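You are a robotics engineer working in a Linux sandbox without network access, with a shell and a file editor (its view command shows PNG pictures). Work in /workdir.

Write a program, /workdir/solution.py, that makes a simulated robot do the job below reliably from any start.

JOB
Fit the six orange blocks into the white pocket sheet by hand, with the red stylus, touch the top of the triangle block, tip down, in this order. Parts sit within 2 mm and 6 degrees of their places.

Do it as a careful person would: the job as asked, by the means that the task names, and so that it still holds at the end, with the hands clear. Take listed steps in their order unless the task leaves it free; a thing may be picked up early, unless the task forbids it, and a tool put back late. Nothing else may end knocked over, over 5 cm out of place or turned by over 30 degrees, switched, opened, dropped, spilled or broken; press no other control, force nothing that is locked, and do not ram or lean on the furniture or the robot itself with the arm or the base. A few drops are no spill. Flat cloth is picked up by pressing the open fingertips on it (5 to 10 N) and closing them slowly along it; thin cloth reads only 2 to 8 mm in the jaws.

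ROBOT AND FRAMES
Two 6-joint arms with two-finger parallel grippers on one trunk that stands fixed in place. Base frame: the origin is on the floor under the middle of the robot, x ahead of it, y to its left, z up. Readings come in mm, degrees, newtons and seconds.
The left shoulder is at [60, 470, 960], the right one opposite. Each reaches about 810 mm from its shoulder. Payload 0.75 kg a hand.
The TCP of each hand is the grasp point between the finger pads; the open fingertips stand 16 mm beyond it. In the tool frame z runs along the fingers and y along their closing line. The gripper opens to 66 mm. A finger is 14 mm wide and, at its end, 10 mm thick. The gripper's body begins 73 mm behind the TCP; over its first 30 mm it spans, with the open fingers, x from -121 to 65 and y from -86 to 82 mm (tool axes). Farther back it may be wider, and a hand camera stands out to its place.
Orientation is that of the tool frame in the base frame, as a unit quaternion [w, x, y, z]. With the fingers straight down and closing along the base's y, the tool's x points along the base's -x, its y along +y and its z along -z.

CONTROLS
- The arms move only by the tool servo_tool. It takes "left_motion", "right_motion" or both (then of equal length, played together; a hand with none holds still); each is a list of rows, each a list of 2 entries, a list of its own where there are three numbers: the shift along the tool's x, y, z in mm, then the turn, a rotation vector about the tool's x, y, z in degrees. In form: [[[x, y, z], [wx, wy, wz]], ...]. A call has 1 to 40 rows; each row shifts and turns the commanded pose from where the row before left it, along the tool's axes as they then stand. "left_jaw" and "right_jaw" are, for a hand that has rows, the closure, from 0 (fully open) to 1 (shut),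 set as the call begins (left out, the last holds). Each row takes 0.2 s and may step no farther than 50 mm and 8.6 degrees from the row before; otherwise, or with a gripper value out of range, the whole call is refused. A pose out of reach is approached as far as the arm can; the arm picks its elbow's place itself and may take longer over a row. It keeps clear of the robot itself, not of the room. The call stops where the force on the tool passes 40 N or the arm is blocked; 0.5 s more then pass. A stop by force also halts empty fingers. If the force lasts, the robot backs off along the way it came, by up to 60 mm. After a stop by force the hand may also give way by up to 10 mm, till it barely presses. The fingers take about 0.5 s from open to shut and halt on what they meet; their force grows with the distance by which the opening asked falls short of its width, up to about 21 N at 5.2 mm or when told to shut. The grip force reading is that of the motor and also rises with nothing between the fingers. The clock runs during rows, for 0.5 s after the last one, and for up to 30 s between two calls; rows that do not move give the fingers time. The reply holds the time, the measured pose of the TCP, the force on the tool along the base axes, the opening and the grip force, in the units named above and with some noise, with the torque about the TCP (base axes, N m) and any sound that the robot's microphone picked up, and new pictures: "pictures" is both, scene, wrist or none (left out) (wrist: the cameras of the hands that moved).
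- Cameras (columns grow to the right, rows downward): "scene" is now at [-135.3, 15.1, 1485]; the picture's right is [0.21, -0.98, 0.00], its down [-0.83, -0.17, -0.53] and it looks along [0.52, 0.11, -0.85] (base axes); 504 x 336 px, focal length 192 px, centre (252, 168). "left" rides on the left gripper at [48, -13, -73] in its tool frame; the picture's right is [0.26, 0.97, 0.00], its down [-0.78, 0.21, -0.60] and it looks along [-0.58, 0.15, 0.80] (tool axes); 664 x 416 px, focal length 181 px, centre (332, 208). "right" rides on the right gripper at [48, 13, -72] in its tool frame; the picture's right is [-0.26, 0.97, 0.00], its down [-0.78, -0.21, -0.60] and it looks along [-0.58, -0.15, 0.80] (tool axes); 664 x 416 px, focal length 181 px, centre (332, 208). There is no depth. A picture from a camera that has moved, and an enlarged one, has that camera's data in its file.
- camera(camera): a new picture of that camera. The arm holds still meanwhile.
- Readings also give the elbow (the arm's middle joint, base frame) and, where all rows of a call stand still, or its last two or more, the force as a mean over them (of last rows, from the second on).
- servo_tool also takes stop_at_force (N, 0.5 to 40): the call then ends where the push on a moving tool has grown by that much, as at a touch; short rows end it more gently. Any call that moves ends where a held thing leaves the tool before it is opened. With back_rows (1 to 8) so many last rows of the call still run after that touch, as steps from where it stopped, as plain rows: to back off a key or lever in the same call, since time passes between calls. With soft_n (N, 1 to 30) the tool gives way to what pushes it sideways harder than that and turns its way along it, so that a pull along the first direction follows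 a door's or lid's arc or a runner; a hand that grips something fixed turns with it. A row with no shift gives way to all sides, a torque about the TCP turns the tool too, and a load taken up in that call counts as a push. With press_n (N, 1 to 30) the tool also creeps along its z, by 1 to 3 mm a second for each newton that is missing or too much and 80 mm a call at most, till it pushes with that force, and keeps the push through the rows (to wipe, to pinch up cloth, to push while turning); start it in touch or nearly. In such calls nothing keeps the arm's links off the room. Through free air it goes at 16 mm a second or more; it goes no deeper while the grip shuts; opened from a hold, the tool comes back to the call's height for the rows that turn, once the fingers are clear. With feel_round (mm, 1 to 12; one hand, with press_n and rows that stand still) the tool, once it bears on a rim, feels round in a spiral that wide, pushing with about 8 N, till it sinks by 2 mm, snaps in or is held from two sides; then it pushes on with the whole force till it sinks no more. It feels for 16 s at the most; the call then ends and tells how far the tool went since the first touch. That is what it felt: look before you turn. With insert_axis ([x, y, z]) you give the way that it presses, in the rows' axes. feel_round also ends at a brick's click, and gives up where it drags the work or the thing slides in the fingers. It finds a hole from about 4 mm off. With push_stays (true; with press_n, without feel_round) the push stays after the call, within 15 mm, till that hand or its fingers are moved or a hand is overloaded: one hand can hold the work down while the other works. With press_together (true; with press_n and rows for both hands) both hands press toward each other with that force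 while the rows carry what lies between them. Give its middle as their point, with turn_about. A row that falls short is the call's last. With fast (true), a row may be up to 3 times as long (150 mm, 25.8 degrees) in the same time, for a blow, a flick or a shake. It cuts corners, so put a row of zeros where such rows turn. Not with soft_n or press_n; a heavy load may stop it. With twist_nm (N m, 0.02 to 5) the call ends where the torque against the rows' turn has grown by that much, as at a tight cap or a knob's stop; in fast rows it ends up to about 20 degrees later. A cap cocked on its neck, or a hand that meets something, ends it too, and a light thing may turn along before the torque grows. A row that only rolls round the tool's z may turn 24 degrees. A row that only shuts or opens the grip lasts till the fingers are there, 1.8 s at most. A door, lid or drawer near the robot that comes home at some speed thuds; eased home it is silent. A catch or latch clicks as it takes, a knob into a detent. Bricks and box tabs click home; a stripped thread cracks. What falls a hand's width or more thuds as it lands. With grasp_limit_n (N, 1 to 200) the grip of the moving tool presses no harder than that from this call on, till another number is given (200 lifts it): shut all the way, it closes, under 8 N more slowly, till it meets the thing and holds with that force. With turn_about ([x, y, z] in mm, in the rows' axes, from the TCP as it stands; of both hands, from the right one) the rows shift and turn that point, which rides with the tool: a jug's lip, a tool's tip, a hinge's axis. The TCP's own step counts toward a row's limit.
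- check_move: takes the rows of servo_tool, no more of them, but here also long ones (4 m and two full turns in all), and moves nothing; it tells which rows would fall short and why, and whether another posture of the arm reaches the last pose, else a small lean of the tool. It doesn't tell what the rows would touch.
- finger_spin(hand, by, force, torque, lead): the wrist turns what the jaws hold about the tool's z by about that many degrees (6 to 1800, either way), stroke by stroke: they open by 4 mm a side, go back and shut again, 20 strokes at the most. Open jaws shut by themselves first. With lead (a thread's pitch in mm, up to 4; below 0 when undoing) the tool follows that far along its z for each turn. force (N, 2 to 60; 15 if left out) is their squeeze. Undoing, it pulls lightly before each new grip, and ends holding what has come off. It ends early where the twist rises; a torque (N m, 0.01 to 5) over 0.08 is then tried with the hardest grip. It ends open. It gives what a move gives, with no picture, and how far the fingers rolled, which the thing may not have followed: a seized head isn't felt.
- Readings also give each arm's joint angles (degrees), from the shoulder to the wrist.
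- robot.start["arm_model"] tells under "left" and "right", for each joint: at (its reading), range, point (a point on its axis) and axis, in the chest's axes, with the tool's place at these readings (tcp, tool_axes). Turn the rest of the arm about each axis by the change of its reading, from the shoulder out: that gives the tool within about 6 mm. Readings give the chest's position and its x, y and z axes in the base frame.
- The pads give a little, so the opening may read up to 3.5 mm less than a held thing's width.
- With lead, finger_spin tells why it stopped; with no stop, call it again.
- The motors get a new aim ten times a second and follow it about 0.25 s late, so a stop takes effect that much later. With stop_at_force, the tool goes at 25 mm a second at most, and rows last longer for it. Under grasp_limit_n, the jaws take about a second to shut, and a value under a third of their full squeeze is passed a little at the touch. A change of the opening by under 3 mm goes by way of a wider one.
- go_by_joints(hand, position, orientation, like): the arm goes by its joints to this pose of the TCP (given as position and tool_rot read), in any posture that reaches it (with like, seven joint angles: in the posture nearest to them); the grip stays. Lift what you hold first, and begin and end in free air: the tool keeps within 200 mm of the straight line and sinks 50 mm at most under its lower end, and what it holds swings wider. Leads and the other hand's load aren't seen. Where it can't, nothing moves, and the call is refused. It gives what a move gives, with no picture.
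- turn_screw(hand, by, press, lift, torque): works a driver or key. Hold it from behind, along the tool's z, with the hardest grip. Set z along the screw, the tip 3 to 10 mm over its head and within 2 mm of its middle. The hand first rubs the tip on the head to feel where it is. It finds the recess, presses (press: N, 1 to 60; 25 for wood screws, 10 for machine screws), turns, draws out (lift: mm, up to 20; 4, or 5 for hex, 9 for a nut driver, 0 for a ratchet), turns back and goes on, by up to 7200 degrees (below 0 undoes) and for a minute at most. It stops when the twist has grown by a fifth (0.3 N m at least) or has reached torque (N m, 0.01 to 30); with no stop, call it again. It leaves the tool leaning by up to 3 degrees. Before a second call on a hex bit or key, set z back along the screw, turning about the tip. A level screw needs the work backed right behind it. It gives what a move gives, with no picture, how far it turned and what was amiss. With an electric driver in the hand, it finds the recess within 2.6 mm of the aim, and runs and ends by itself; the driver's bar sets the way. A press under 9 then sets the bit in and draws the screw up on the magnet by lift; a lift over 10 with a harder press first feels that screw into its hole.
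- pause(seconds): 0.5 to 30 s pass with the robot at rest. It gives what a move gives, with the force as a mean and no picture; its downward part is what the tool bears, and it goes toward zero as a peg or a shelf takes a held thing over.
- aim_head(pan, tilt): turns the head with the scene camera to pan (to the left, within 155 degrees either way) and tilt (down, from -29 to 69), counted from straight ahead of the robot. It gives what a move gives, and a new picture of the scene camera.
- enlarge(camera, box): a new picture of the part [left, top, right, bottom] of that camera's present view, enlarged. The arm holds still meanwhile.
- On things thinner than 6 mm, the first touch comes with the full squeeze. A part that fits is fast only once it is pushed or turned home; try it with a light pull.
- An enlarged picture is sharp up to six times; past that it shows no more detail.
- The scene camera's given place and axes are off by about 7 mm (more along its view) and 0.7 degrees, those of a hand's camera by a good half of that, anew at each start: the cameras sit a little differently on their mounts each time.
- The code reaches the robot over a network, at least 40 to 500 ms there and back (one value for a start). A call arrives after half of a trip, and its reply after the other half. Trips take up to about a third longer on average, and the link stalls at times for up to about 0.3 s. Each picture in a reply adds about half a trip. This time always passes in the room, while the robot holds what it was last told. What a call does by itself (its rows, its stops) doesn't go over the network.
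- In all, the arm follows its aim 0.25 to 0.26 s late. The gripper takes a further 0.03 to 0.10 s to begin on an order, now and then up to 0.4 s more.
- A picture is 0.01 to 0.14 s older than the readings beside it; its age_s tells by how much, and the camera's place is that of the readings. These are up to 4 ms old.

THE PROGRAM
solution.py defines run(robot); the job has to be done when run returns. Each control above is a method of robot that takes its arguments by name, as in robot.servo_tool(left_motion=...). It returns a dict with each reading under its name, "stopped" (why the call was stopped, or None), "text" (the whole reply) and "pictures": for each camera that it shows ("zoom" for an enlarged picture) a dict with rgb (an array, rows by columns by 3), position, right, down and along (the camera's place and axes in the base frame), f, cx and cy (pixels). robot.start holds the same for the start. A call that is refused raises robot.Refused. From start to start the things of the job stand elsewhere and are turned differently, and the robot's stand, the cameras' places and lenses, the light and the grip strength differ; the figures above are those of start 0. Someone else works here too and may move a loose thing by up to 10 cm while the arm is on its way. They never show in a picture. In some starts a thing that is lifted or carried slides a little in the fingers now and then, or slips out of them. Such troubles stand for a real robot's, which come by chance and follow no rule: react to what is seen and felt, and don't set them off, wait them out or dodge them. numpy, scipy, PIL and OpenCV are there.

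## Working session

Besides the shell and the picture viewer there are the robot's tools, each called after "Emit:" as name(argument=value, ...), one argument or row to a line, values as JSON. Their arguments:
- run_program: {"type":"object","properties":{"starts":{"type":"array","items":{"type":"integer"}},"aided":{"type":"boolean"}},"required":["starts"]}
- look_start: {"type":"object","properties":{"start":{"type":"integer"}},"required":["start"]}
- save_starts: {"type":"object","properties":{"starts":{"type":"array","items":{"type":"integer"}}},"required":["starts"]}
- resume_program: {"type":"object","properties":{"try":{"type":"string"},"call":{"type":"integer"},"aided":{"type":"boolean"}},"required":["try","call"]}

Start 0 reads:
time_s: 0.0
left_position: [379.0, 174.4, 991.7]
left_tool_rot: [-0.008, 0.003, 1.0, 0.006]
left_wrist_force: [0.0, -1.3, -0.4]
left_torque: [0.02, 0.0, 0.0]
left_finger_gap: 66.1
left_grip_force: 0.0
left_joint angles: [42.7, 16.3, 0.0, 81.3, 0.2, 83.6, 42.4]
left_elbow: [163.0, 371.8, 1232.0]
right_position: [276.9, -82.3, 1063.5]
right_tool_rot: [-0.005, -0.003, 1.0, -0.01]
right_wrist_force: [-0.7, 0.5, 0.7]
right_torque: [-0.01, 0.03, 0.0]
right_finger_gap: 66.0
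right_grip_force: 0.0
right_joint angles: [60.8, 18.4, 0.0, 64.5, 0.0, 98.4, 60.4]
right_elbow: [136.4, -339.0, 1226.4]
chest position: [0.1, 0.1, 960.0]
chest axes: [[1.0, 0.0, 0.0], [0.0, 1.0, 0.0], [0.0, 0.0, 1.0]]
head pan, tilt: [11.9, 58.0]
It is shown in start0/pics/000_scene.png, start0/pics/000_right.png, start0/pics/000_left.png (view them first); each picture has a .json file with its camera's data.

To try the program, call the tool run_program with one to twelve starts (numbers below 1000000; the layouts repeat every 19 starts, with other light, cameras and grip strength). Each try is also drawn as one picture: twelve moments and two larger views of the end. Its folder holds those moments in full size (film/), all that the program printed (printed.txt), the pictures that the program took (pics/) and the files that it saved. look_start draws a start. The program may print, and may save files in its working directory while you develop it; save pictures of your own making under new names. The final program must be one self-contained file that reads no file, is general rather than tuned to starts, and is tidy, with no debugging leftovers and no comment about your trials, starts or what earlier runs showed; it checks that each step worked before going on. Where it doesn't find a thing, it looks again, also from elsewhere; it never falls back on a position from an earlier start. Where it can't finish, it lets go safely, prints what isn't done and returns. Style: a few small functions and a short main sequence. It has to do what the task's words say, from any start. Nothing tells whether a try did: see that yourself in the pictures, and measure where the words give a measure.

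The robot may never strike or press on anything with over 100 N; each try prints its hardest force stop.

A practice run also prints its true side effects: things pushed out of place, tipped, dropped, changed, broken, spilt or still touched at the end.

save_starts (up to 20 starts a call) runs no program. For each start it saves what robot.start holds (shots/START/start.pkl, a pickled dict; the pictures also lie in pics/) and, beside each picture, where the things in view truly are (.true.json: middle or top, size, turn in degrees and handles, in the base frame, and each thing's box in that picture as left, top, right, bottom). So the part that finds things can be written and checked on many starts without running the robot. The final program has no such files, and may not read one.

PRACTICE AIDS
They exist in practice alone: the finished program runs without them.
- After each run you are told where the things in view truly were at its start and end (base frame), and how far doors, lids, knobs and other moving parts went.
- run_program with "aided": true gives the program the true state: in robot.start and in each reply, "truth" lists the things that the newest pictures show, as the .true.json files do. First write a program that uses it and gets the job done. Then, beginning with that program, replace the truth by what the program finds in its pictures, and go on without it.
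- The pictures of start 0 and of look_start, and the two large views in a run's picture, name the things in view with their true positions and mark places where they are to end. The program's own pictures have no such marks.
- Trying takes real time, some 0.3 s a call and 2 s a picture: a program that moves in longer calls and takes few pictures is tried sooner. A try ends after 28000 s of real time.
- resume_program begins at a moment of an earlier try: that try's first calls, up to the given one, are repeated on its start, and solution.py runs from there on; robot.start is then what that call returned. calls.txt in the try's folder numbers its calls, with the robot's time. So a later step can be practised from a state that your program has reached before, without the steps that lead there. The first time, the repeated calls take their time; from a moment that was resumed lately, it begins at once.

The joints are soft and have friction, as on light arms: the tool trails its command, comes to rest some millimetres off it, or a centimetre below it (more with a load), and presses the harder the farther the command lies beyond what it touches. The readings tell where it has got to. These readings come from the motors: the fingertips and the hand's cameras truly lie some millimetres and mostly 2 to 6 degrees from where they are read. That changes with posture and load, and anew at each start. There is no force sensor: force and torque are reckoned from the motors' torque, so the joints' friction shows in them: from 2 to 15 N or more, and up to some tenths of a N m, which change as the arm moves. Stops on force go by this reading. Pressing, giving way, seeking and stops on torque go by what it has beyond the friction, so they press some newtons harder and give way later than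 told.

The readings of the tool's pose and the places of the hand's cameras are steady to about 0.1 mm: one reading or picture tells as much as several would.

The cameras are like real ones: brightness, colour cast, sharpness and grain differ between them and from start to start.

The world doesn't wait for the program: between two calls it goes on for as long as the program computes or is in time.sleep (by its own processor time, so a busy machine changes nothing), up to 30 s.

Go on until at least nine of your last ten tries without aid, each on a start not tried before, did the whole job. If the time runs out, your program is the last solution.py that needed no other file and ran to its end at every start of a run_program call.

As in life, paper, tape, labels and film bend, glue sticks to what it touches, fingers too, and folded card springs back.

```bash
cd /workdir; ls -laR . | head -50; for f in start0/pics/*.json; do echo $f; cat $f; echo; done; nproc; free -g; python3 -V
```

```text
.:
total 16
drwxr-xr-x  4 agent agent 4096 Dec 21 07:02 .
drwxr-xr-x 22 root  root  4096 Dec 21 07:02 ..
drwxr-xr-x  2 agent agent 4096 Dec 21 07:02 pics
drwxr-xr-x  3 agent agent 4096 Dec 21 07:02 start0

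./pics:
total 8
drwxr-xr-x 2 agent agent 4096 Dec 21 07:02 .
drwxr-xr-x 4 agent agent 4096 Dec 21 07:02 ..

./start0:
total 12
drwxr-xr-x 3 agent agent 4096 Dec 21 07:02 .
drwxr-xr-x 4 agent agent 4096 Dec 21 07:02 ..
drwxr-xr-x 2 agent agent 4096 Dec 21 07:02 pics

./start0/pics:
total 956
drwxr-xr-x 2 agent agent   4096 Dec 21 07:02 .
drwxr-xr-x 3 agent agent   4096 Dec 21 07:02 ..
-rw-r--r-- 1 agent agent    196 Jan  1  1970 000_left.json
-rw-r--r-- 1 agent agent 373588 Jan  1  1970 000_left.png
-rw-r--r-- 1 agent agent    197 Jan  1  1970 000_right.json
-rw-r--r-- 1 agent agent 324726 Jan  1  1970 000_right.png
-rw-r--r-- 1 agent agent    194 Jan  1  1970 000_scene.json
-rw-r--r-- 1 agent agent 253841 Jan  1  1970 000_scene.png
start0/pics/000_left.json
{"position": [331.4, 161.8, 1064.5], "right": [-0.2509, 0.9679, 0.0157], "down": [0.7861, 0.1943, 0.5867], "along": [0.5649, 0.1596, -0.8097], "f": 181.3, "cx": 332.0, "cy": 208.0, "age_s": 0.051}
start0/pics/000_right.json
{"position": [228.9, -68.8, 1135.5], "right": [0.2509, 0.9678, -0.0211], "down": [0.783, -0.1901, 0.5923], "along": [0.5692, -0.1651, -0.8055], "f": 181.3, "cx": 332.0, "cy": 208.0, "age_s": 0.038}
start0/pics/000_scene.json
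{"position": [-135.3, 15.1, 1485.0], "right": [0.206, -0.9786, 0.0], "down": [-0.8299, -0.1747, -0.5299], "along": [0.5186, 0.1092, -0.848], "f": 192.5, "cx": 252.0, "cy": 168.0, "age_s": 0.021}
2
               total        used        free      shared  buff/cache   available
Mem:               3           0           3           0           0           3
Swap:              0           0           0
Python 3.13.15
```

View /workdir/start0/pics/000_scene.png

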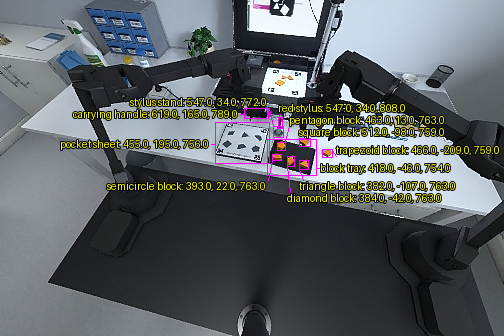

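View /workdir/start0/pics/000_right.png

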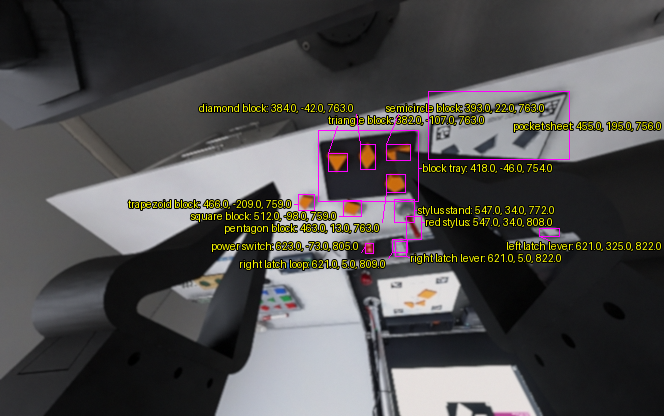

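View /workdir/start0/pics/000_left.png

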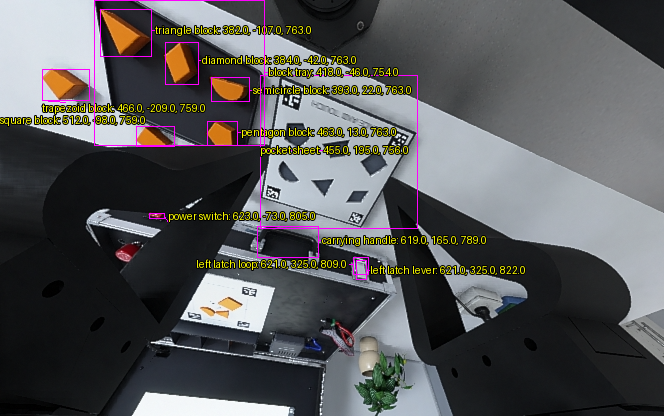

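Emit:
save_starts(
  starts=[0,1,2,3,4,5,6,7,8,9,10,11,12,13,14,15,16,17,18],
)

```text
shots/0: start.pkl, pics/000_scene.true.json, pics/000_right.true.json, pics/000_left.true.json
shots/1: start.pkl, pics/000_scene.true.json, pics/000_right.true.json, pics/000_left.true.json
shots/2: start.pkl, pics/000_scene.true.json, pics/000_right.true.json, pics/000_left.true.json
shots/3: start.pkl, pics/000_scene.true.json, pics/000_right.true.json, pics/000_left.true.json
shots/4: start.pkl, pics/000_scene.true.json, pics/000_right.true.json, pics/000_left.true.json
shots/5: start.pkl, pics/000_scene.true.json, pics/000_right.true.json, pics/000_left.true.json
shots/6: start.pkl, pics/000_scene.true.json, pics/000_right.true.json, pics/000_left.true.json
shots/7: start.pkl, pics/000_scene.true.json, pics/000_right.true.json, pics/000_left.true.json
shots/8: start.pkl, pics/000_scene.true.json, pics/000_right.true.json, pics/000_left.true.json
shots/9: start.pkl, pics/000_scene.true.json, pics/000_right.true.json, pics/000_left.true.json
shots/10: start.pkl, pics/000_scene.true.json, pics/000_right.true.json, pics/000_left.true.json
shots/11: start.pkl, pics/000_scene.true.json, pics/000_right.true.json, pics/000_left.true.json
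shots/12: start.pkl, pics/000_scene.true.json, pics/000_right.true.json, pics/000_left.true.json
shots/13: start.pkl, pics/000_scene.true.json, pics/000_right.true.json, pics/000_left.true.json
shots/14: start.pkl, pics/000_scene.true.json, pics/000_right.true.json, pics/000_left.true.json
shots/15: start.pkl, pics/000_scene.true.json, pics/000_right.true.json, pics/000_left.true.json
shots/16: start.pkl, pics/000_scene.true.json, pics/000_right.true.json, pics/000_left.true.json
shots/17: start.pkl, pics/000_scene.true.json, pics/000_right.true.json, pics/000_left.true.json
shots/18: start.pkl, pics/000_scene.true.json, pics/000_right.true.json, pics/000_left.true.json
```

Emit:
look_start(
  start=1,
)

```text
time_s: 0.0
left_position: [331.4, 123.2, 995.3]
left_tool_rot: [-0.007, 0.002, 1.0, 0.009]
left_wrist_force: [-0.1, 0.1, -0.6]
left_torque: [-0.02, 0.03, 0.0]
left_finger_gap: 66.1
left_grip_force: 0.0
left_joint angles: [52.0, 17.4, 0.0, 79.0, 0.1, 84.9, 51.7]
left_elbow: [151.0, 354.5, 1229.9]
right_position: [260.8, -126.0, 1070.4]
right_tool_rot: [-0.005, -0.002, 1.0, -0.009]
right_wrist_force: [0.4, 0.1, -0.6]
right_torque: [0.03, 0.01, 0.0]
right_finger_gap: 66.0
right_grip_force: 0.2
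right_joint angles: [59.7, 8.5, 0.0, 77.2, 0.1, 95.5, 59.5]
right_elbow: [112.6, -380.6, 1246.2]
chest position: [0.0, 0.1, 960.1]
chest axes: [[1.0, -0.0002, 0.0], [0.0002, 1.0, 0.0], [0.0, 0.0, 1.0]]
head pan, tilt: [13.1, 56.5]
pictures: runs/002_start1/pics/000_scene.png, runs/002_start1/pics/000_right.png, runs/002_start1/pics/000_left.png
```

```bash
cd /workdir; ls -R shots/0; cat shots/0/pics/000_scene.true.json; echo; python3 -c "
import pickle
d=pickle.load(open('shots/0/start.pkl','rb'))
for k,v in d.items():
    if k!='pictures': print(k,':',v)
for k,v in d['pictures'].items():
    print(k,{a:(b if a!='rgb' else b.shape) for a,b in v.items()})
"; python3 -c "import cv2,scipy,numpy,PIL;print(cv2.__version__,scipy.__version__,numpy.__version__,PIL.__version__, hasattr(cv2,'aruco'))"; pip list 2>/dev/null
```

```text
shots/0:
pics
start.pkl

shots/0/pics:
000_left.json
000_left.png
000_left.true.json
000_right.json
000_right.png
000_right.true.json
000_scene.json
000_scene.png
000_scene.true.json
{"time_s": 0.0, "things": [{"name": "square block", "centre": [512.0, -98.0, 759.0], "size": [34.0, 34.0, 18.0], "yaw": -34.0, "tilt": 0, "foot_top_z": [750.0, 768.0], "box": [299, 138, 310, 146]}, {"name": "triangle block", "centre": [382.0, -107.0, 763.0], "size": [41.0, 35.0, 18.0], "yaw": -105.0, "tilt": 0, "foot_top_z": [754.0, 772.0], "box": [299, 160, 308, 169]}, {"name": "semicircle block", "centre": [393.0, 22.0, 763.0], "size": [44.0, 22.0, 18.0], "yaw": -85.0, "tilt": 0, "foot_top_z": [754.0, 772.0], "box": [272, 154, 281, 160]}, {"name": "pentagon block", "centre": [463.0, 13.0, 763.0], "size": [40.0, 38.0, 18.0], "yaw": -102.0, "tilt": 0, "foot_top_z": [754.0, 772.0], "box": [277, 142, 285, 150]}, {"name": "diamond block", "centre": [384.0, -42.0, 763.0],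 "size": [50.0, 31.0, 18.0], "yaw": -13.0, "tilt": 0, "foot_top_z": [754.0, 772.0], "box": [287, 156, 294, 166]}, {"name": "trapezoid block", "centre": [466.0, -209.0, 759.0], "size": [44.0, 25.0, 18.0], "yaw": 134.0, "tilt": 0, "foot_top_z": [750.0, 768.0], "box": [322, 149, 332, 157]}, {"name": "red stylus", "centre": [547.0, 34.0, 808.0], "size": [13.0, 13.0, 100.0], "yaw": -83.0, "tilt": 0, "foot_top_z": [758.0, 858.0], "box": [278, 117, 282, 128]}, {"name": "pocket sheet", "centre": [455.0, 195.0, 756.0], "size": [220.0, 210.0, 12.0], "yaw": -90.0, "tilt": 0, "foot_top_z": [750.0, 762.0], "box": [215, 122, 269, 163]}, {"name": "carrying handle", "centre": [619.0, 165.0, 789.0], "handles": [[618.0, 165.0, 777.0]], "moves": "turns", "axis": [0.0, 1.0, 0.0], "pivot": [620.0, 165.0, 823.0], "now": -0.0, "shut_open": [0.0, 90.0], "box": [244, 108, 268, 118]}, {"name": "stylus stand", "centre": [547.0, 34.0, 772.0], "size": [48.0, 48.0, 45.0], "yaw": -83.0, "tilt": 0, "foot_top_z": [750.0, 795.0], "box": [273, 126, 283, 137]}, {"name": "block tray", "centre": [418.0, -46.0, 754.0], "size": [200.0, 150.0, 9.0], "yaw": -97.0, "tilt": 0, "foot_top_z": [750.0, 759.0], "box": [267, 139, 316, 175]}, {"name": "left latch lever", "centre": [621.0, 325.0, 822.0], "handles": [[617.0, 325.0, 807.0]], "moves": "turns", "axis": [0.0, 1.0, 0.0], "pivot": [621.0, 325.0, 840.0], "now": -0.0, "shut_open": [0.0, 110.0]}, {"name": "left latch loop", "centre": [621.0, 325.0, 809.0], "moves": "turns", "axis": [0.0, 1.0, 0.0], "pivot": [621.0, 325.0, 829.0], "now": 0.0, "shut_open": [0.0, 170.0]}, {"name": "right latch lever", "centre": [621.0, 5.0, 822.0], "handles": [[617.0, 5.0, 807.0]], "moves": "turns", "axis": [0.0, 1.0, 0.0], "pivot": [621.0, 5.0, 840.0], "now": -0.0, "shut_open": [0.0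, 110.0]}, {"name": "right latch loop", "centre": [621.0, 5.0, 809.0], "moves": "turns", "axis": [0.0, 1.0, 0.0], "pivot": [621.0, 5.0, 829.0], "now": 0.0, "shut_open": [0.0, 170.0]}, {"name": "power switch", "centre": [623.0, -73.0, 805.0], "handles": [[619.0, -73.0, 805.0]], "moves": "turns", "axis": [0.0, 1.0, 0.0], "pivot": [626.0, -73.0, 804.0], "now": 12.0, "shut_open": [-12.0, 12.0]}]}
stopped : None
text : time_s: 0.0
left_position: [379.0, 174.4, 991.7]
left_tool_rot: [-0.008, 0.003, 1.0, 0.006]
left_wrist_force: [0.0, -1.3, -0.4]
left_torque: [0.02, 0.0, 0.0]
left_finger_gap: 66.1
left_grip_force: 0.0
left_joint angles: [42.7, 16.3, 0.0, 81.3, 0.2, 83.6, 42.4]
left_elbow: [163.0, 371.8, 1232.0]
right_position: [276.9, -82.3, 1063.5]
right_tool_rot: [-0.005, -0.003, 1.0, -0.01]
right_wrist_force: [-0.7, 0.5, 0.7]
right_torque: [-0.01, 0.03, 0.0]
right_finger_gap: 66.0
right_grip_force: 0.0
right_joint angles: [60.8, 18.4, 0.0, 64.5, 0.0, 98.4, 60.4]
right_elbow: [136.4, -339.0, 1226.4]
chest position: [0.1, 0.1, 960.0]
chest axes: [[1.0, 0.0, 0.0], [0.0, 1.0, 0.0], [0.0, 0.0, 1.0]]
head pan, tilt: [11.9, 58.0]
time_s : 0.0
left_position : [379.0, 174.4, 991.7]
left_tool_rot : [-0.008, 0.003, 1.0, 0.006]
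left_wrist_force : [0.0, -1.3, -0.4]
left_torque : [0.02, 0.0, 0.0]
left_finger_gap : 66.1
left_grip_force : 0.0
left_joint angles : [42.7, 16.3, 0.0, 81.3, 0.2, 83.6, 42.4]
left_elbow : [163.0, 371.8, 1232.0]
right_position : [276.9, -82.3, 1063.5]
right_tool_rot : [-0.005, -0.003, 1.0, -0.01]
right_wrist_force : [-0.7, 0.5, 0.7]
right_torque : [-0.01, 0.03, 0.0]
right_finger_gap : 66.0
right_grip_force : 0.0
right_joint angles : [60.8, 18.4, 0.0, 64.5, 0.0, 98.4, 60.4]
right_elbow : [136.4, -339.0, 1226.4]
chest position : [0.1, 0.1, 960.0]
chest axes : [[1.0, 0.0, 0.0], [0.0, 1.0, 0.0], [0.0, 0.0, 1.0]]
head pan, tilt : [11.9, 58.0]
arm_model : {'left': {'at': [42.73, 16.32, 0.0, 81.28, 0.16, 83.57, 42.39], 'range': [[-175.0, 175.0], [-104.0, 70.0], [0.0, 0.0], [2.0, 178.0], [-175.0, 175.0], [-105.0, 126.0], [-175.0, 175.0]], 'point': [[60.0, 470.0, -48.0], [60.0, 470.0, 0.0], [60.0, 470.0, 0.0], [163.9, 374.0, 271.2], [309.5, 239.5, 244.8], [382.3, 172.3, 231.5], [380.6, 173.5, 126.8]], 'axis': [[0.0, 0.0, -1.0], [0.6785, 0.7346, 0.0], [0.0, 0.0, 0.0], [0.6785, 0.7346, 0.0], [-0.7281, 0.6726, 0.1322], [0.6782, 0.7348, -0.0028], [0.0168, -0.0117, 0.9998]], 'slides': [False, False, False, False, False, False, False], 'tcp': [379.1, 174.6, 31.8], 'tool_axes': [[-0.9999, 0.0046, 0.016], [0.0048, 0.9999, 0.0116], [-0.016, 0.0117, -0.9998]]}, 'right': {'at': [60.77, 18.36, 0.0, 64.52, 0.05, 98.4, 60.43], 'range': [[-175.0, 175.0], [-104.0, 70.0], [0.0, 0.0], [2.0, 178.0], [-175.0, 175.0], [-105.0, 126.0], [-175.0, 175.0]], 'point': [[60.0, -470.0, -48.1], [60.0, -470.0, 0.0], [60.0, -470.0, 0.0], [133.7, -338.2, 266.0], [230.7, -165.0, 290.8], [279.1, -78.4, 303.2], [277.9, -80.4, 198.5]], 'axis': [[0.0, 0.0, 1.0], [-0.8727, 0.4883, 0.0], [0.0, 0.0, 0.0], [-0.8727, 0.4883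, 0.0], [0.4846, 0.8659, 0.124], [-0.8727, 0.4882, 0.0008], [-0.0116, -0.0191, -0.9998]], 'slides': [False, False, False, False, False, False, False], 'tcp': [276.9, -82.3, 103.5], 'tool_axes': [[-0.9999, -0.0051, 0.0109], [-0.0054, 0.9998, -0.019], [-0.0108, -0.0191, -0.9998]]}}
scene {'position': array([-135.3,   15.1, 1485. ]), 'right': array([ 0.206 , -0.9786,  0.    ]), 'down': array([-0.8299, -0.1747, -0.5299]), 'along': array([ 0.5186,  0.1092, -0.848 ]), 'f': 192.5, 'cx': 252.0, 'cy': 168.0, 'age_s': 0.021, 'rgb': (336, 504, 3)}
right {'position': array([ 228.9,  -68.8, 1135.5]), 'right': array([ 0.2509,  0.9678, -0.0211]), 'down': array([ 0.783 , -0.1901,  0.5923]), 'along': array([ 0.5692, -0.1651, -0.8055]), 'f': 181.3, 'cx': 332.0, 'cy': 208.0, 'age_s': 0.038, 'rgb': (416, 664, 3)}
left {'position': array([ 331.4,  161.8, 1064.5]), 'right': array([-0.2509,  0.9679,  0.0157]), 'down': array([0.7861, 0.1943, 0.5867]), 'along': array([ 0.5649,  0.1596, -0.8097]), 'f': 181.3, 'cx': 332.0, 'cy': 208.0, 'age_s': 0.051, 'rgb': (416, 664, 3)}
4.12.0 1.16.1 2.3.5 12.3.0 True
```

View /workdir/runs/002_start1/pics/000_left.png

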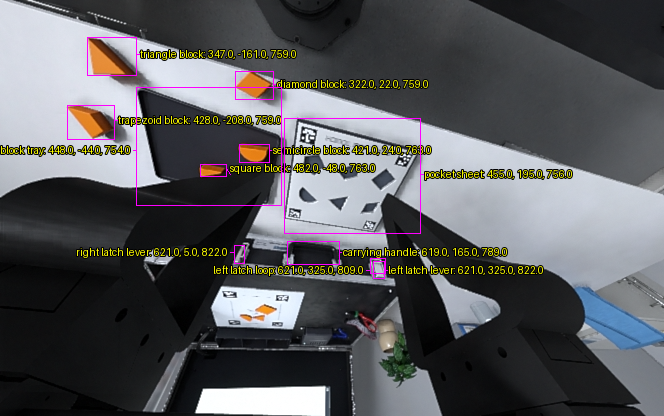

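```bash
cd /workdir; python3 -c "
import json,pickle
for s in range(19):
    T={}
    for c in ['scene','left','right']:
        for t in json.load(open(f'shots/{s}/pics/000_{c}.true.json'))['things']:
            T[t['name']]=t
    d=pickle.load(open(f'shots/{s}/start.pkl','rb'))
    print('== start',s,d['left_position'],d['right_position'],d['head pan, tilt'],d['chest position'],[ (k,v['f'],v['rgb'].shape) for k,v in d['pictures'].items()], d['pictures']['scene']['position'])
    for n in sorted(T):
        t=T[n]
        if 'size' in t: print('   ',n,t['centre'],t['size'],t['yaw'],t['tilt'],t['foot_top_z'])
    print('    other', [(n,T[n]['centre']) for n in T if 'size' not in T[n] and ('handle' in n or 'switch' in n)])
"
```

```text
== start 0 [379.0, 174.4, 991.7] [276.9, -82.3, 1063.5] [11.9, 58.0] [0.1, 0.1, 960.0] [('scene', 192.5, (336, 504, 3)), ('right', 181.3, (416, 664, 3)), ('left', 181.3, (416, 664, 3))] [-135.3   15.1 1485. ]
    block tray [418.0, -46.0, 754.0] [200.0, 150.0, 9.0] -97.0 0 [750.0, 759.0]
    diamond block [384.0, -42.0, 763.0] [50.0, 31.0, 18.0] -13.0 0 [754.0, 772.0]
    pentagon block [463.0, 13.0, 763.0] [40.0, 38.0, 18.0] -102.0 0 [754.0, 772.0]
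    pocket sheet [455.0, 195.0, 756.0] [220.0, 210.0, 12.0] -90.0 0 [750.0, 762.0]
    red stylus [547.0, 34.0, 808.0] [13.0, 13.0, 100.0] -83.0 0 [758.0, 858.0]
    semicircle block [393.0, 22.0, 763.0] [44.0, 22.0, 18.0] -85.0 0 [754.0, 772.0]
    square block [512.0, -98.0, 759.0] [34.0, 34.0, 18.0] -34.0 0 [750.0, 768.0]
    stylus stand [547.0, 34.0, 772.0] [48.0, 48.0, 45.0] -83.0 0 [750.0, 795.0]
    trapezoid block [466.0, -209.0, 759.0] [44.0, 25.0, 18.0] 134.0 0 [750.0, 768.0]
    triangle block [382.0, -107.0, 763.0] [41.0, 35.0, 18.0] -105.0 0 [754.0, 772.0]
    other [('carrying handle', [619.0, 165.0, 789.0]), ('power switch', [623.0, -73.0, 805.0])]
== start 1 [331.4, 123.2, 995.3] [260.8, -126.0, 1070.4] [13.1, 56.5] [0.0, 0.1, 960.1] [('scene', 235.8, (336, 504, 3)), ('right', 181.3, (416, 664, 3)), ('left', 181.3, (416, 664, 3))] [-134.    17.  1486.9]
    block tray [448.0, -44.0, 754.0] [200.0, 150.0, 9.0] -96.0 0 [750.0, 759.0]
    diamond block [322.0, 22.0, 759.0] [50.0, 31.0, 18.0] 108.0 0 [750.0, 768.0]
    pentagon block [491.0, 16.0, 763.0] [40.0, 38.0, 18.0] -101.0 0 [754.0, 772.0]
    pocket sheet [455.0, 195.0, 756.0] [220.0, 210.0, 12.0] -90.0 0 [750.0, 762.0]
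    red stylus [581.0, -42.0, 808.0] [13.0, 13.0, 100.0] -100.0 0 [758.0, 858.0]
    semicircle block [421.0, 24.0, 763.0] [44.0, 22.0, 18.0] -84.0 0 [754.0, 772.0]
    square block [482.0, -48.0, 763.0] [34.0, 34.0, 18.0] -90.0 0 [754.0, 772.0]
    stylus stand [581.0, -42.0, 772.0] [48.0, 48.0, 45.0] -100.0 0 [750.0, 795.0]
    trapezoid block [428.0, -208.0, 759.0] [44.0, 25.0, 18.0] 16.0 0 [750.0, 768.0]
    triangle block [347.0, -161.0, 759.0] [41.0, 35.0, 18.0] -136.0 0 [750.0, 768.0]
    other [('carrying handle', [619.0, 165.0, 789.0]), ('power switch', [623.0, -73.0, 805.0])]
== start 2 [283.6, 55.9, 1051.4] [436.4, -288.6, 1019.5] [-6.8, 58.3] [0.1, -0.0, 960.0] [('scene', 259.4, (336, 504, 3)), ('right', 181.3, (416, 664, 3)), ('left', 181.3, (416, 664, 3))] [-134.7   -8.6 1484.6]
    block tray [436.0, -140.0, 754.0] [200.0, 150.0, 9.0] -91.0 0 [750.0, 759.0]
    diamond block [401.0, -140.0, 763.0] [50.0, 31.0, 18.0] -7.0 0 [754.0, 772.0]
    pentagon block [473.0, -77.0, 763.0] [40.0, 38.0, 18.0] -96.0 0 [754.0, 772.0]
    pocket sheet [455.0, 95.0, 756.0] [220.0, 210.0, 12.0] -90.0 0 [750.0, 762.0]
    red stylus [559.0, -64.0, 808.0] [13.0, 13.0, 100.0] -101.0 0 [758.0, 858.0]
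    semicircle block [324.0, -94.0, 759.0] [44.0, 22.0, 18.0] 96.0 0 [750.0, 768.0]
    square block [471.0, -141.0, 763.0] [34.0, 34.0, 18.0] -85.0 0 [754.0, 772.0]
    trapezoid block [446.0, -207.0, 763.0] [44.0, 25.0, 18.0] 9.0 0 [754.0, 772.0]
    triangle block [331.0, -167.0, 759.0] [41.0, 35.0, 18.0] 167.0 0 [750.0, 768.0]
    other [('power switch', [623.0, -173.0, 805.0])]
== start 3 [338.5, 102.7, 1035.2] [353.4, -223.4, 1065.9] [2.3, 61.4] [0.0, -0.1, 959.9] [('scene', 205.0, (336, 504, 3)), ('right', 181.3, (416, 664, 3)), ('left', 181.3, (416, 664, 3))] [-138.1    2.8 1480.8]
    block tray [383.0, -110.0, 754.0] [200.0, 150.0, 9.0] -91.0 0 [750.0, 759.0]
    diamond block [348.0, -110.0, 763.0] [50.0, 31.0, 18.0] -7.0 0 [754.0, 772.0]
    pentagon block [422.0, -47.0, 763.0] [40.0, 38.0, 18.0] -96.0 0 [754.0, 772.0]
    pocket sheet [405.0, 145.0, 756.0] [220.0, 210.0, 12.0] -90.0 0 [750.0, 762.0]
    red stylus [503.0, -24.0, 808.0] [13.0, 13.0, 100.0] -84.0 0 [758.0, 858.0]
    semicircle block [343.0, -61.0, 763.0] [44.0, 22.0, 18.0] -164.0 0 [754.0, 772.0]
    square block [418.0, -111.0, 763.0] [34.0, 34.0, 18.0] -85.0 0 [754.0, 772.0]
    stylus stand [504.0, -24.0, 772.0] [48.0, 48.0, 45.0] -84.0 0 [750.0, 795.0]
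    trapezoid block [369.0, -229.0, 759.0] [44.0, 25.0, 18.0] -41.0 0 [750.0, 768.0]
    triangle block [274.0, -245.0, 759.0] [41.0, 35.0, 18.0] 153.0 0 [750.0, 768.0]
    other [('carrying handle', [569.0, 115.0, 789.0]), ('power switch', [573.0, -123.0, 805.0])]
== start 4 [349.1, 44.0, 955.8] [370.3, -283.2, 1065.8] [-6.9, 64.1] [-0.0, 0.1, 959.9] [('scene', 232.1, (336, 504, 3)), ('right', 181.3, (416, 664, 3)), ('left', 181.3, (416, 664, 3))] [-142.1   -7.9 1477.6]
    block tray [330.0, -145.0, 754.0] [200.0, 150.0, 9.0] -90.0 0 [750.0, 759.0]
    diamond block [295.0, -145.0, 763.0] [50.0, 31.0, 18.0] -6.0 0 [754.0, 772.0]
    pentagon block [371.0, -103.0, 763.0] [40.0, 38.0, 18.0] 97.0 0 [754.0, 772.0]
    pocket sheet [355.0, 95.0, 756.0] [220.0, 210.0, 12.0] -90.0 0 [750.0, 762.0]
    red stylus [466.0, -119.0, 808.0] [13.0, 13.0, 100.0] -92.0 0 [758.0, 858.0]
    semicircle block [228.0, -117.0, 759.0] [44.0, 22.0, 18.0] -88.0 0 [750.0, 768.0]
    square block [428.0, -189.0, 759.0] [34.0, 34.0, 18.0] 106.0 0 [750.0, 768.0]
    stylus stand [466.0, -119.0, 772.0] [48.0, 48.0, 45.0] -92.0 0 [750.0, 795.0]
    trapezoid block [365.0, -209.0, 763.0] [44.0, 25.0, 18.0] -104.0 0 [754.0, 772.0]
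    triangle block [333.0, -313.0, 759.0] [41.0, 35.0, 18.0] -33.0 0 [750.0, 768.0]
    other [('carrying handle', [519.0, 65.0, 789.0])]
== start 5 [279.3, 75.5, 1050.3] [315.5, -159.1, 1069.9] [-13.7, 43.6] [0.0, -0.1, 960.0] [('scene', 234.5, (336, 504, 3)), ('right', 181.3, (416, 664, 3)), ('left', 181.3, (416, 664, 3))] [-121.2  -20.9 1505.4]
    block tray [411.0, -93.0, 754.0] [200.0, 150.0, 9.0] -94.0 0 [750.0, 759.0]
    diamond block [376.0, -91.0, 763.0] [50.0, 31.0, 18.0] -10.0 0 [754.0, 772.0]
    pentagon block [452.0, -32.0, 763.0] [40.0, 38.0, 18.0] -99.0 0 [754.0, 772.0]
    pocket sheet [455.0, 145.0, 756.0] [220.0, 210.0, 12.0] -90.0 0 [750.0, 762.0]
    red stylus [575.0, -42.0, 808.0] [13.0, 13.0, 100.0] -89.0 0 [758.0, 858.0]
    semicircle block [364.0, -11.0, 763.0] [44.0, 22.0, 18.0] -73.0 0 [754.0, 772.0]
    square block [446.0, -95.0, 763.0] [34.0, 34.0, 18.0] -88.0 0 [754.0, 772.0]
    stylus stand [575.0, -42.0, 772.0] [48.0, 48.0, 45.0] -89.0 0 [750.0, 795.0]
    trapezoid block [562.0, -142.0, 759.0] [44.0, 25.0, 18.0] 172.0 0 [750.0, 768.0]
    triangle block [515.0, -235.0, 759.0] [41.0, 35.0, 18.0] 89.0 0 [750.0, 768.0]
    other [('power switch', [623.0, -123.0, 805.0]), ('carrying handle', [619.0, 115.0, 789.0])]
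== start 6 [266.5, 114.4, 1074.7] [311.2, -167.6, 1067.9] [-0.2, 53.0] [-0.0, -0.0, 960.0] [('scene', 232.5, (336, 504, 3)), ('right', 181.3, (416, 664, 3)), ('left', 181.3, (416, 664, 3))] [-1.2800e+02 -2.0000e-01  1.4917e+03]
    block tray [435.0, -93.0, 754.0] [200.0, 150.0, 9.0] -91.0 0 [750.0, 759.0]
    diamond block [338.0, -69.0, 759.0] [50.0, 31.0, 18.0] -129.0 0 [750.0, 768.0]
    pentagon block [473.0, -30.0, 763.0] [40.0, 38.0, 18.0] -96.0 0 [754.0, 772.0]
    pocket sheet [455.0, 145.0, 756.0] [220.0, 210.0, 12.0] -90.0 0 [750.0, 762.0]
    red stylus [579.0, -82.0, 808.0] [13.0, 13.0, 100.0] -88.0 0 [758.0, 858.0]
    semicircle block [403.0, -28.0, 763.0] [44.0, 22.0, 18.0] -79.0 0 [754.0, 772.0]
    square block [451.0, -95.0, 763.0] [34.0, 34.0, 18.0] -108.0 0 [754.0, 772.0]
    stylus stand [579.0, -82.0, 772.0] [48.0, 48.0, 45.0] -88.0 0 [750.0, 795.0]
    trapezoid block [528.0, -239.0, 759.0] [44.0, 25.0, 18.0] -143.0 0 [750.0, 768.0]
    triangle block [405.0, -157.0, 763.0] [41.0, 35.0, 18.0] -99.0 0 [754.0, 772.0]
    other [('power switch', [623.0, -123.0, 805.0]), ('carrying handle', [619.0, 115.0, 789.0])]
== start 7 [319.6, 152.3, 1057.8] [374.4, -185.0, 1010.2] [-1.3, 58.4] [-0.0, 0.0, 959.9] [('scene', 250.5, (336, 504, 3)), ('right', 181.3, (416, 664, 3)), ('left', 181.3, (416, 664, 3))] [-134.3   -1.6 1484.6]
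    block tray [380.0, -45.0, 754.0] [200.0, 150.0, 9.0] -90.0 0 [750.0, 759.0]
    diamond block [345.0, -45.0, 763.0] [50.0, 31.0, 18.0] -6.0 0 [754.0, 772.0]
    pentagon block [417.0, 19.0, 763.0] [40.0, 38.0, 18.0] -95.0 0 [754.0, 772.0]
    pocket sheet [405.0, 195.0, 756.0] [220.0, 210.0, 12.0] -90.0 0 [750.0, 762.0]
    red stylus [524.0, -29.0, 808.0] [13.0, 13.0, 100.0] -90.0 0 [758.0, 858.0]
    semicircle block [346.0, 19.0, 763.0] [44.0, 22.0, 18.0] -78.0 0 [754.0, 772.0]
    square block [415.0, -45.0, 763.0] [34.0, 34.0, 18.0] -84.0 0 [754.0, 772.0]
    stylus stand [524.0, -29.0, 772.0] [48.0, 48.0, 45.0] -90.0 0 [750.0, 795.0]
    trapezoid block [403.0, -213.0, 759.0] [44.0, 25.0, 18.0] -138.0 0 [750.0, 768.0]
    triangle block [273.0, -14.0, 759.0] [41.0, 35.0, 18.0] 29.0 0 [750.0, 768.0]
    other [('power switch', [573.0, -73.0, 805.0])]
== start 8 [312.3, 166.5, 1076.9] [337.4, -101.6, 1035.9] [5.9, 53.6] [-0.0, -0.1, 960.0] [('scene', 227.0, (336, 504, 3)), ('right', 181.3, (416, 664, 3)), ('left', 181.3, (416, 664, 3))] [-129.     8.  1490.9]
    block tray [286.0, 12.0, 754.0] [200.0, 150.0, 9.0] -86.0 0 [750.0, 759.0]
    diamond block [252.0, 10.0, 763.0] [50.0, 31.0, 18.0] -2.0 0 [754.0, 772.0]
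    pentagon block [319.0, 78.0, 763.0] [40.0, 38.0, 18.0] -91.0 0 [754.0, 772.0]
    pocket sheet [305.0, 245.0, 756.0] [220.0, 210.0, 12.0] -90.0 0 [750.0, 762.0]
    red stylus [426.0, 5.0, 808.0] [13.0, 13.0, 100.0] -81.0 0 [758.0, 858.0]
    semicircle block [249.0, 74.0, 763.0] [44.0, 22.0, 18.0] -74.0 0 [754.0, 772.0]
    square block [321.0, 15.0, 763.0] [34.0, 34.0, 18.0] -80.0 0 [754.0, 772.0]
    stylus stand [426.0, 5.0, 772.0] [48.0, 48.0, 45.0] -81.0 0 [750.0, 795.0]
    trapezoid block [397.0, -153.0, 759.0] [44.0, 25.0, 18.0] 7.0 0 [750.0, 768.0]
    triangle block [250.0, -174.0, 759.0] [41.0, 35.0, 18.0] -49.0 0 [750.0, 768.0]
    other [('power switch', [473.0, -23.0, 805.0]), ('carrying handle', [469.0, 215.0, 789.0])]
== start 9 [278.6, 78.9, 1066.9] [324.6, -138.9, 1047.7] [5.2, 41.8] [0.1, 0.0, 960.0] [('scene', 199.8, (336, 504, 3)), ('right', 181.3, (416, 664, 3)), ('left', 181.3, (416, 664, 3))] [-117.5    8.3 1508.2]
    block tray [430.0, -95.0, 754.0] [200.0, 150.0, 9.0] -90.0 0 [750.0, 759.0]
    diamond block [340.0, -113.0, 759.0] [50.0, 31.0, 18.0] -124.0 0 [750.0, 768.0]
    pentagon block [467.0, -31.0, 763.0] [40.0, 38.0, 18.0] -95.0 0 [754.0, 772.0]
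    pocket sheet [455.0, 145.0, 756.0] [220.0, 210.0, 12.0] -90.0 0 [750.0, 762.0]
    red stylus [558.0, -52.0, 808.0] [13.0, 13.0, 100.0] -89.0 0 [758.0, 858.0]
    semicircle block [398.0, -45.0, 763.0] [44.0, 22.0, 18.0] 95.0 0 [754.0, 772.0]
    square block [465.0, -95.0, 763.0] [34.0, 34.0, 18.0] -84.0 0 [754.0, 772.0]
    stylus stand [558.0, -52.0, 772.0] [48.0, 48.0, 45.0] -89.0 0 [750.0, 795.0]
    trapezoid block [584.0, -141.0, 759.0] [44.0, 25.0, 18.0] 119.0 0 [750.0, 768.0]
    triangle block [359.0, -254.0, 759.0] [41.0, 35.0, 18.0] 97.0 0 [750.0, 768.0]
    other [('power switch', [623.0, -123.0, 805.0]), ('carrying handle', [619.0, 115.0, 789.0])]
== start 10 [340.8, 94.5, 1040.7] [416.9, -270.0, 1025.5] [-24.3, 58.5] [-0.0, -0.0, 960.0] [('scene', 225.5, (336, 504, 3)), ('right', 181.3, (416, 664, 3)), ('left', 181.3, (416, 664, 3))] [-140.9  -29.9 1484.4]
    diamond block [253.0, -137.0, 763.0] [50.0, 31.0, 18.0] 79.0 0 [754.0, 772.0]
    pentagon block [342.0, -19.0, 763.0] [40.0, 38.0, 18.0] -93.0 0 [754.0, 772.0]
    pocket sheet [355.0, 145.0, 756.0] [220.0, 210.0, 12.0] -90.0 0 [750.0, 762.0]
    red stylus [478.0, -82.0, 808.0] [13.0, 13.0, 100.0] -93.0 0 [758.0, 858.0]
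    semicircle block [272.0, -22.0, 763.0] [44.0, 22.0, 18.0] -76.0 0 [754.0, 772.0]
    square block [343.0, -83.0, 763.0] [34.0, 34.0, 18.0] -82.0 0 [754.0, 772.0]
    trapezoid block [432.0, -195.0, 759.0] [44.0, 25.0, 18.0] 128.0 0 [750.0, 768.0]
    triangle block [266.0, -272.0, 759.0] [41.0, 35.0, 18.0] 46.0 0 [750.0, 768.0]
    other [('power switch', [523.0, -123.0, 805.0]), ('carrying handle', [519.0, 115.0, 789.0])]
== start 11 [320.9, 148.6, 1033.8] [327.1, -132.8, 1003.8] [-12.8, 57.9] [-0.2, -0.0, 960.1] [('scene', 239.5, (336, 504, 3)), ('right', 181.3, (416, 664, 3)), ('left', 181.3, (416, 664, 3))] [-135.5  -16.2 1485.1]
    block tray [430.0, -95.0, 754.0] [200.0, 150.0, 9.0] -90.0 0 [750.0, 759.0]
    diamond block [395.0, -95.0, 763.0] [50.0, 31.0, 18.0] -6.0 0 [754.0, 772.0]
    pentagon block [467.0, -31.0, 763.0] [40.0, 38.0, 18.0] -95.0 0 [754.0, 772.0]
    pocket sheet [455.0, 145.0, 756.0] [220.0, 210.0, 12.0] -90.0 0 [750.0, 762.0]
    red stylus [569.0, -49.0, 808.0] [13.0, 13.0, 100.0] -77.0 0 [758.0, 858.0]
    semicircle block [329.0, -20.0, 759.0] [44.0, 22.0, 18.0] -7.0 0 [750.0, 768.0]
    square block [465.0, -95.0, 763.0] [34.0, 34.0, 18.0] -84.0 0 [754.0, 772.0]
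    stylus stand [569.0, -49.0, 772.0] [48.0, 48.0, 45.0] -77.0 0 [750.0, 795.0]
    trapezoid block [542.0, -256.0, 759.0] [44.0, 25.0, 18.0] -144.0 0 [750.0, 768.0]
    triangle block [431.0, -276.0, 759.0] [41.0, 35.0, 18.0] -35.0 0 [750.0, 768.0]
    other [('power switch', [623.0, -123.0, 805.0]), ('carrying handle', [619.0, 115.0, 789.0])]
== start 12 [264.8, 118.9, 1081.4] [339.6, -93.5, 1004.1] [2.0, 44.4] [-0.0, -0.2, 960.0] [('scene', 248.4, (336, 504, 3)), ('right', 181.3, (416, 664, 3)), ('left', 181.3, (416, 664, 3))] [-119.5    3.  1504.1]
    block tray [430.0, -45.0, 754.0] [200.0, 150.0, 9.0] -90.0 0 [750.0, 759.0]
    diamond block [333.0, -26.0, 759.0] [50.0, 31.0, 18.0] 38.0 0 [750.0, 768.0]
    pentagon block [467.0, 19.0, 763.0] [40.0, 38.0, 18.0] -95.0 0 [754.0, 772.0]
    pocket sheet [455.0, 195.0, 756.0] [220.0, 210.0, 12.0] -90.0 0 [750.0, 762.0]
    red stylus [562.0, 12.0, 808.0] [13.0, 13.0, 100.0] -96.0 0 [758.0, 858.0]
    semicircle block [412.0, 12.0, 763.0] [44.0, 22.0, 18.0] 83.0 0 [754.0, 772.0]
    square block [465.0, -45.0, 763.0] [34.0, 34.0, 18.0] -84.0 0 [754.0, 772.0]
    stylus stand [562.0, 12.0, 772.0] [48.0, 48.0, 45.0] -96.0 0 [750.0, 795.0]
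    trapezoid block [463.0, -165.0, 759.0] [44.0, 25.0, 18.0] 39.0 0 [750.0, 768.0]
    triangle block [325.0, -140.0, 759.0] [41.0, 35.0, 18.0] 9.0 0 [750.0, 768.0]
    other [('power switch', [623.0, -73.0, 805.0])]
== start 13 [333.1, 117.7, 1005.4] [382.2, -165.4, 957.7] [-8.7, 50.7] [0.1, -0.0, 960.0] [('scene', 220.5, (336, 504, 3)), ('right', 181.3, (416, 664, 3)), ('left', 181.3, (416, 664, 3))] [-126.4  -12.2 1494.8]
    block tray [330.0, -95.0, 754.0] [200.0, 150.0, 9.0] -90.0 0 [750.0, 759.0]
    diamond block [295.0, -95.0, 763.0] [50.0, 31.0, 18.0] -6.0 0 [754.0, 772.0]
    pentagon block [355.0, -38.0, 763.0] [40.0, 38.0, 18.0] -164.0 0 [754.0, 772.0]
    pocket sheet [355.0, 145.0, 756.0] [220.0, 210.0, 12.0] -90.0 0 [750.0, 762.0]
    red stylus [484.0, -68.0, 808.0] [13.0, 13.0, 100.0] -119.0 0 [758.0, 858.0]
    semicircle block [240.0, -15.0, 759.0] [44.0, 22.0, 18.0] -102.0 0 [750.0, 768.0]
    square block [365.0, -95.0, 763.0] [34.0, 34.0, 18.0] -84.0 0 [754.0, 772.0]
    stylus stand [484.0, -68.0, 772.0] [48.0, 48.0, 45.0] -119.0 0 [750.0, 795.0]
    trapezoid block [444.0, -219.0, 759.0] [44.0, 25.0, 18.0] -149.0 0 [750.0, 768.0]
    triangle block [247.0, -206.0, 759.0] [41.0, 35.0, 18.0] -23.0 0 [750.0, 768.0]
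    other [('power switch', [523.0, -123.0, 805.0]), ('carrying handle', [519.0, 115.0, 789.0])]
== start 14 [348.0, 52.9, 956.2] [379.3, -369.8, 1035.9] [-5.1, 49.2] [-0.2, 0.2, 960.0] [('scene', 262.1, (336, 504, 3)), ('right', 181.3, (416, 664, 3)), ('left', 181.3, (416, 664, 3))] [-124.3   -7.3 1496.9]
    block tray [430.0, -195.0, 754.0] [200.0, 150.0, 9.0] -90.0 0 [750.0, 759.0]
    diamond block [334.0, -185.0, 759.0] [50.0, 31.0, 18.0] 96.0 0 [750.0, 768.0]
    pentagon block [436.0, -129.0, 763.0] [40.0, 38.0, 18.0] 33.0 0 [754.0, 772.0]
    pocket sheet [455.0, 45.0, 756.0] [220.0, 210.0, 12.0] -90.0 0 [750.0, 762.0]
    red stylus [563.0, -204.0, 808.0] [13.0, 13.0, 100.0] -88.0 0 [758.0, 858.0]
    semicircle block [332.0, -100.0, 759.0] [44.0, 22.0, 18.0] 91.0 0 [750.0, 768.0]
    square block [465.0, -195.0, 763.0] [34.0, 34.0, 18.0] -84.0 0 [754.0, 772.0]
    stylus stand [563.0, -204.0, 772.0] [48.0, 48.0, 45.0] -88.0 0 [750.0, 795.0]
    trapezoid block [547.0, -306.0, 759.0] [44.0, 25.0, 18.0] -171.0 0 [750.0, 768.0]
    triangle block [409.0, -221.0, 763.0] [41.0, 35.0, 18.0] -83.0 0 [754.0, 772.0]
    other [('carrying handle', [619.0, 15.0, 789.0]), ('power switch', [623.0, -223.0, 805.0])]
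== start 15 [368.9, 195.5, 979.8] [386.5, -156.1, 977.4] [18.7, 44.3] [-0.3, -0.0, 960.0] [('scene', 233.3, (336, 504, 3)), ('right', 181.3, (416, 664, 3)), ('left', 181.3, (416, 664, 3))] [-123.9   28.1 1504.3]
    block tray [446.0, -36.0, 754.0] [200.0, 150.0, 9.0] -91.0 0 [750.0, 759.0]
    diamond block [320.0, -74.0, 759.0] [50.0, 31.0, 18.0] 120.0 0 [750.0, 768.0]
    pentagon block [484.0, 27.0, 763.0] [40.0, 38.0, 18.0] -96.0 0 [754.0, 772.0]
    pocket sheet [455.0, 195.0, 756.0] [220.0, 210.0, 12.0] -90.0 0 [750.0, 762.0]
    red stylus [569.0, -27.0, 808.0] [13.0, 13.0, 100.0] -93.0 0 [758.0, 858.0]
    semicircle block [413.0, 28.0, 763.0] [44.0, 22.0, 18.0] -79.0 0 [754.0, 772.0]
    square block [481.0, -37.0, 763.0] [34.0, 34.0, 18.0] -85.0 0 [754.0, 772.0]
    stylus stand [569.0, -28.0, 772.0] [48.0, 48.0, 45.0] -93.0 0 [750.0, 795.0]
    trapezoid block [577.0, -183.0, 759.0] [44.0, 25.0, 18.0] 170.0 0 [750.0, 768.0]
    triangle block [407.0, -123.0, 763.0] [41.0, 35.0, 18.0] -124.0 0 [754.0, 772.0]
    other [('power switch', [623.0, -73.0, 805.0]), ('carrying handle', [619.0, 165.0, 789.0])]
== start 16 [317.9, 155.8, 1053.1] [363.7, -205.1, 1038.9] [-4.9, 60.8] [-0.1, 0.1, 960.0] [('scene', 239.4, (336, 504, 3)), ('right', 181.3, (416, 664, 3)), ('left', 181.3, (416, 664, 3))] [-137.6   -5.9 1481.4]
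    block tray [335.0, -33.0, 754.0] [200.0, 150.0, 9.0] -91.0 0 [750.0, 759.0]
    diamond block [300.0, -33.0, 763.0] [50.0, 31.0, 18.0] -7.0 0 [754.0, 772.0]
    pentagon block [322.0, 39.0, 763.0] [40.0, 38.0, 18.0] -165.0 0 [754.0, 772.0]
    pocket sheet [355.0, 195.0, 756.0] [220.0, 210.0, 12.0] -90.0 0 [750.0, 762.0]
    red stylus [474.0, -47.0, 808.0] [13.0, 13.0, 100.0] -69.0 0 [758.0, 858.0]
    semicircle block [222.0, -24.0, 759.0] [44.0, 22.0, 18.0] 37.0 0 [750.0, 768.0]
    square block [370.0, -104.0, 763.0] [34.0, 34.0, 18.0] -64.0 0 [754.0, 772.0]
    stylus stand [474.0, -47.0, 772.0] [48.0, 48.0, 45.0] -69.0 0 [750.0, 795.0]
    trapezoid block [468.0, -187.0, 759.0] [44.0, 25.0, 18.0] -172.0 0 [750.0, 768.0]
    triangle block [257.0, -147.0, 759.0] [41.0, 35.0, 18.0] 34.0 0 [750.0, 768.0]
    other [('power switch', [523.0, -73.0, 805.0]), ('carrying handle', [519.0, 165.0, 789.0])]
== start 17 [266.9, 114.1, 1074.1] [345.6, -234.8, 1056.0] [12.5, 51.4] [-0.1, -0.1, 959.9] [('scene', 199.8, (336, 504, 3)), ('right', 181.3, (416, 664, 3)), ('left', 181.3, (416, 664, 3))] [-128.1   17.5 1493.8]
    block tray [480.0, -95.0, 754.0] [200.0, 150.0, 9.0] -90.0 0 [750.0, 759.0]
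    diamond block [466.0, -99.0, 763.0] [50.0, 31.0, 18.0] -96.0 0 [754.0, 772.0]
    pentagon block [517.0, -31.0, 763.0] [40.0, 38.0, 18.0] -95.0 0 [754.0, 772.0]
    pocket sheet [505.0, 145.0, 756.0] [220.0, 210.0, 12.0] -90.0 0 [750.0, 762.0]
    red stylus [598.0, -77.0, 808.0] [13.0, 13.0, 100.0] -94.0 0 [758.0, 858.0]
    semicircle block [380.0, -83.0, 759.0] [44.0, 22.0, 18.0] -88.0 0 [750.0, 768.0]
    square block [515.0, -95.0, 763.0] [34.0, 34.0, 18.0] -84.0 0 [754.0, 772.0]
    stylus stand [599.0, -77.0, 772.0] [48.0, 48.0, 45.0] -94.0 0 [750.0, 795.0]
    trapezoid block [624.0, -142.0, 759.0] [44.0, 25.0, 18.0] -146.0 0 [750.0, 768.0]
    triangle block [496.0, -256.0, 759.0] [41.0, 35.0, 18.0] -47.0 0 [750.0, 768.0]
    other [('power switch', [673.0, -123.0, 805.0])]
== start 18 [280.9, 67.4, 1078.5] [411.3, -296.1, 1017.5] [-7.3, 37.7] [0.0, -0.0, 960.1] [('scene', 200.4, (336, 504, 3)), ('right', 181.3, (416, 664, 3)), ('left', 181.3, (416, 664, 3))] [-114.8  -11.7 1514.7]
    block tray [480.0, -145.0, 754.0] [200.0, 150.0, 9.0] -90.0 0 [750.0, 759.0]
    diamond block [445.0, -145.0, 763.0] [50.0, 31.0, 18.0] -6.0 0 [754.0, 772.0]
    pentagon block [517.0, -81.0, 763.0] [40.0, 38.0, 18.0] -95.0 0 [754.0, 772.0]
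    pocket sheet [505.0, 95.0, 756.0] [220.0, 210.0, 12.0] -90.0 0 [750.0, 762.0]
    semicircle block [446.0, -81.0, 763.0] [44.0, 22.0, 18.0] -78.0 0 [754.0, 772.0]
    square block [519.0, -177.0, 763.0] [34.0, 34.0, 18.0] 107.0 0 [754.0, 772.0]
    stylus stand [622.0, -125.0, 772.0] [48.0, 48.0, 45.0] -71.0 0 [750.0, 795.0]
    trapezoid block [614.0, -250.0, 759.0] [44.0, 25.0, 18.0] 80.0 0 [750.0, 768.0]
    triangle block [439.0, -285.0, 759.0] [41.0, 35.0, 18.0] 93.0 0 [750.0, 768.0]
    other [('power switch', [673.0, -173.0, 805.0])]
```

```bash
cd /workdir; mkdir -p tmp; python3 -c "
import pickle,numpy as np,cv2
ims=[]
for s in range(19):
    d=pickle.load(open(f'shots/{s}/start.pkl','rb'))
    im=d['pictures']['scene']['rgb'][70:230,160:380]
    im=cv2.resize(im,None,fx=1.8,fy=1.8,interpolation=cv2.INTER_CUBIC)
    cv2.putText(im,str(s),(5,20),0,0.7,(255,255,0),2)
    ims.append(im)
ims.append(ims[0]*0)
g=np.vstack([np.hstack(ims[i*5:i*5+5]) for i in range(4)])
cv2.imwrite('tmp/all_scene.png',g[:,:,::-1])
ims=[]
for s in range(6):
    d=pickle.load(open(f'shots/{s}/start.pkl','rb'))
    ims.append(d['pictures']['left']['rgb'])
g=np.vstack([np.hstack(ims[i*2:i*2+2]) for i in range(3)])
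cv2.imwrite('tmp/all_left.png',g[:,:,::-1])
"
```

```text
(no output)
```

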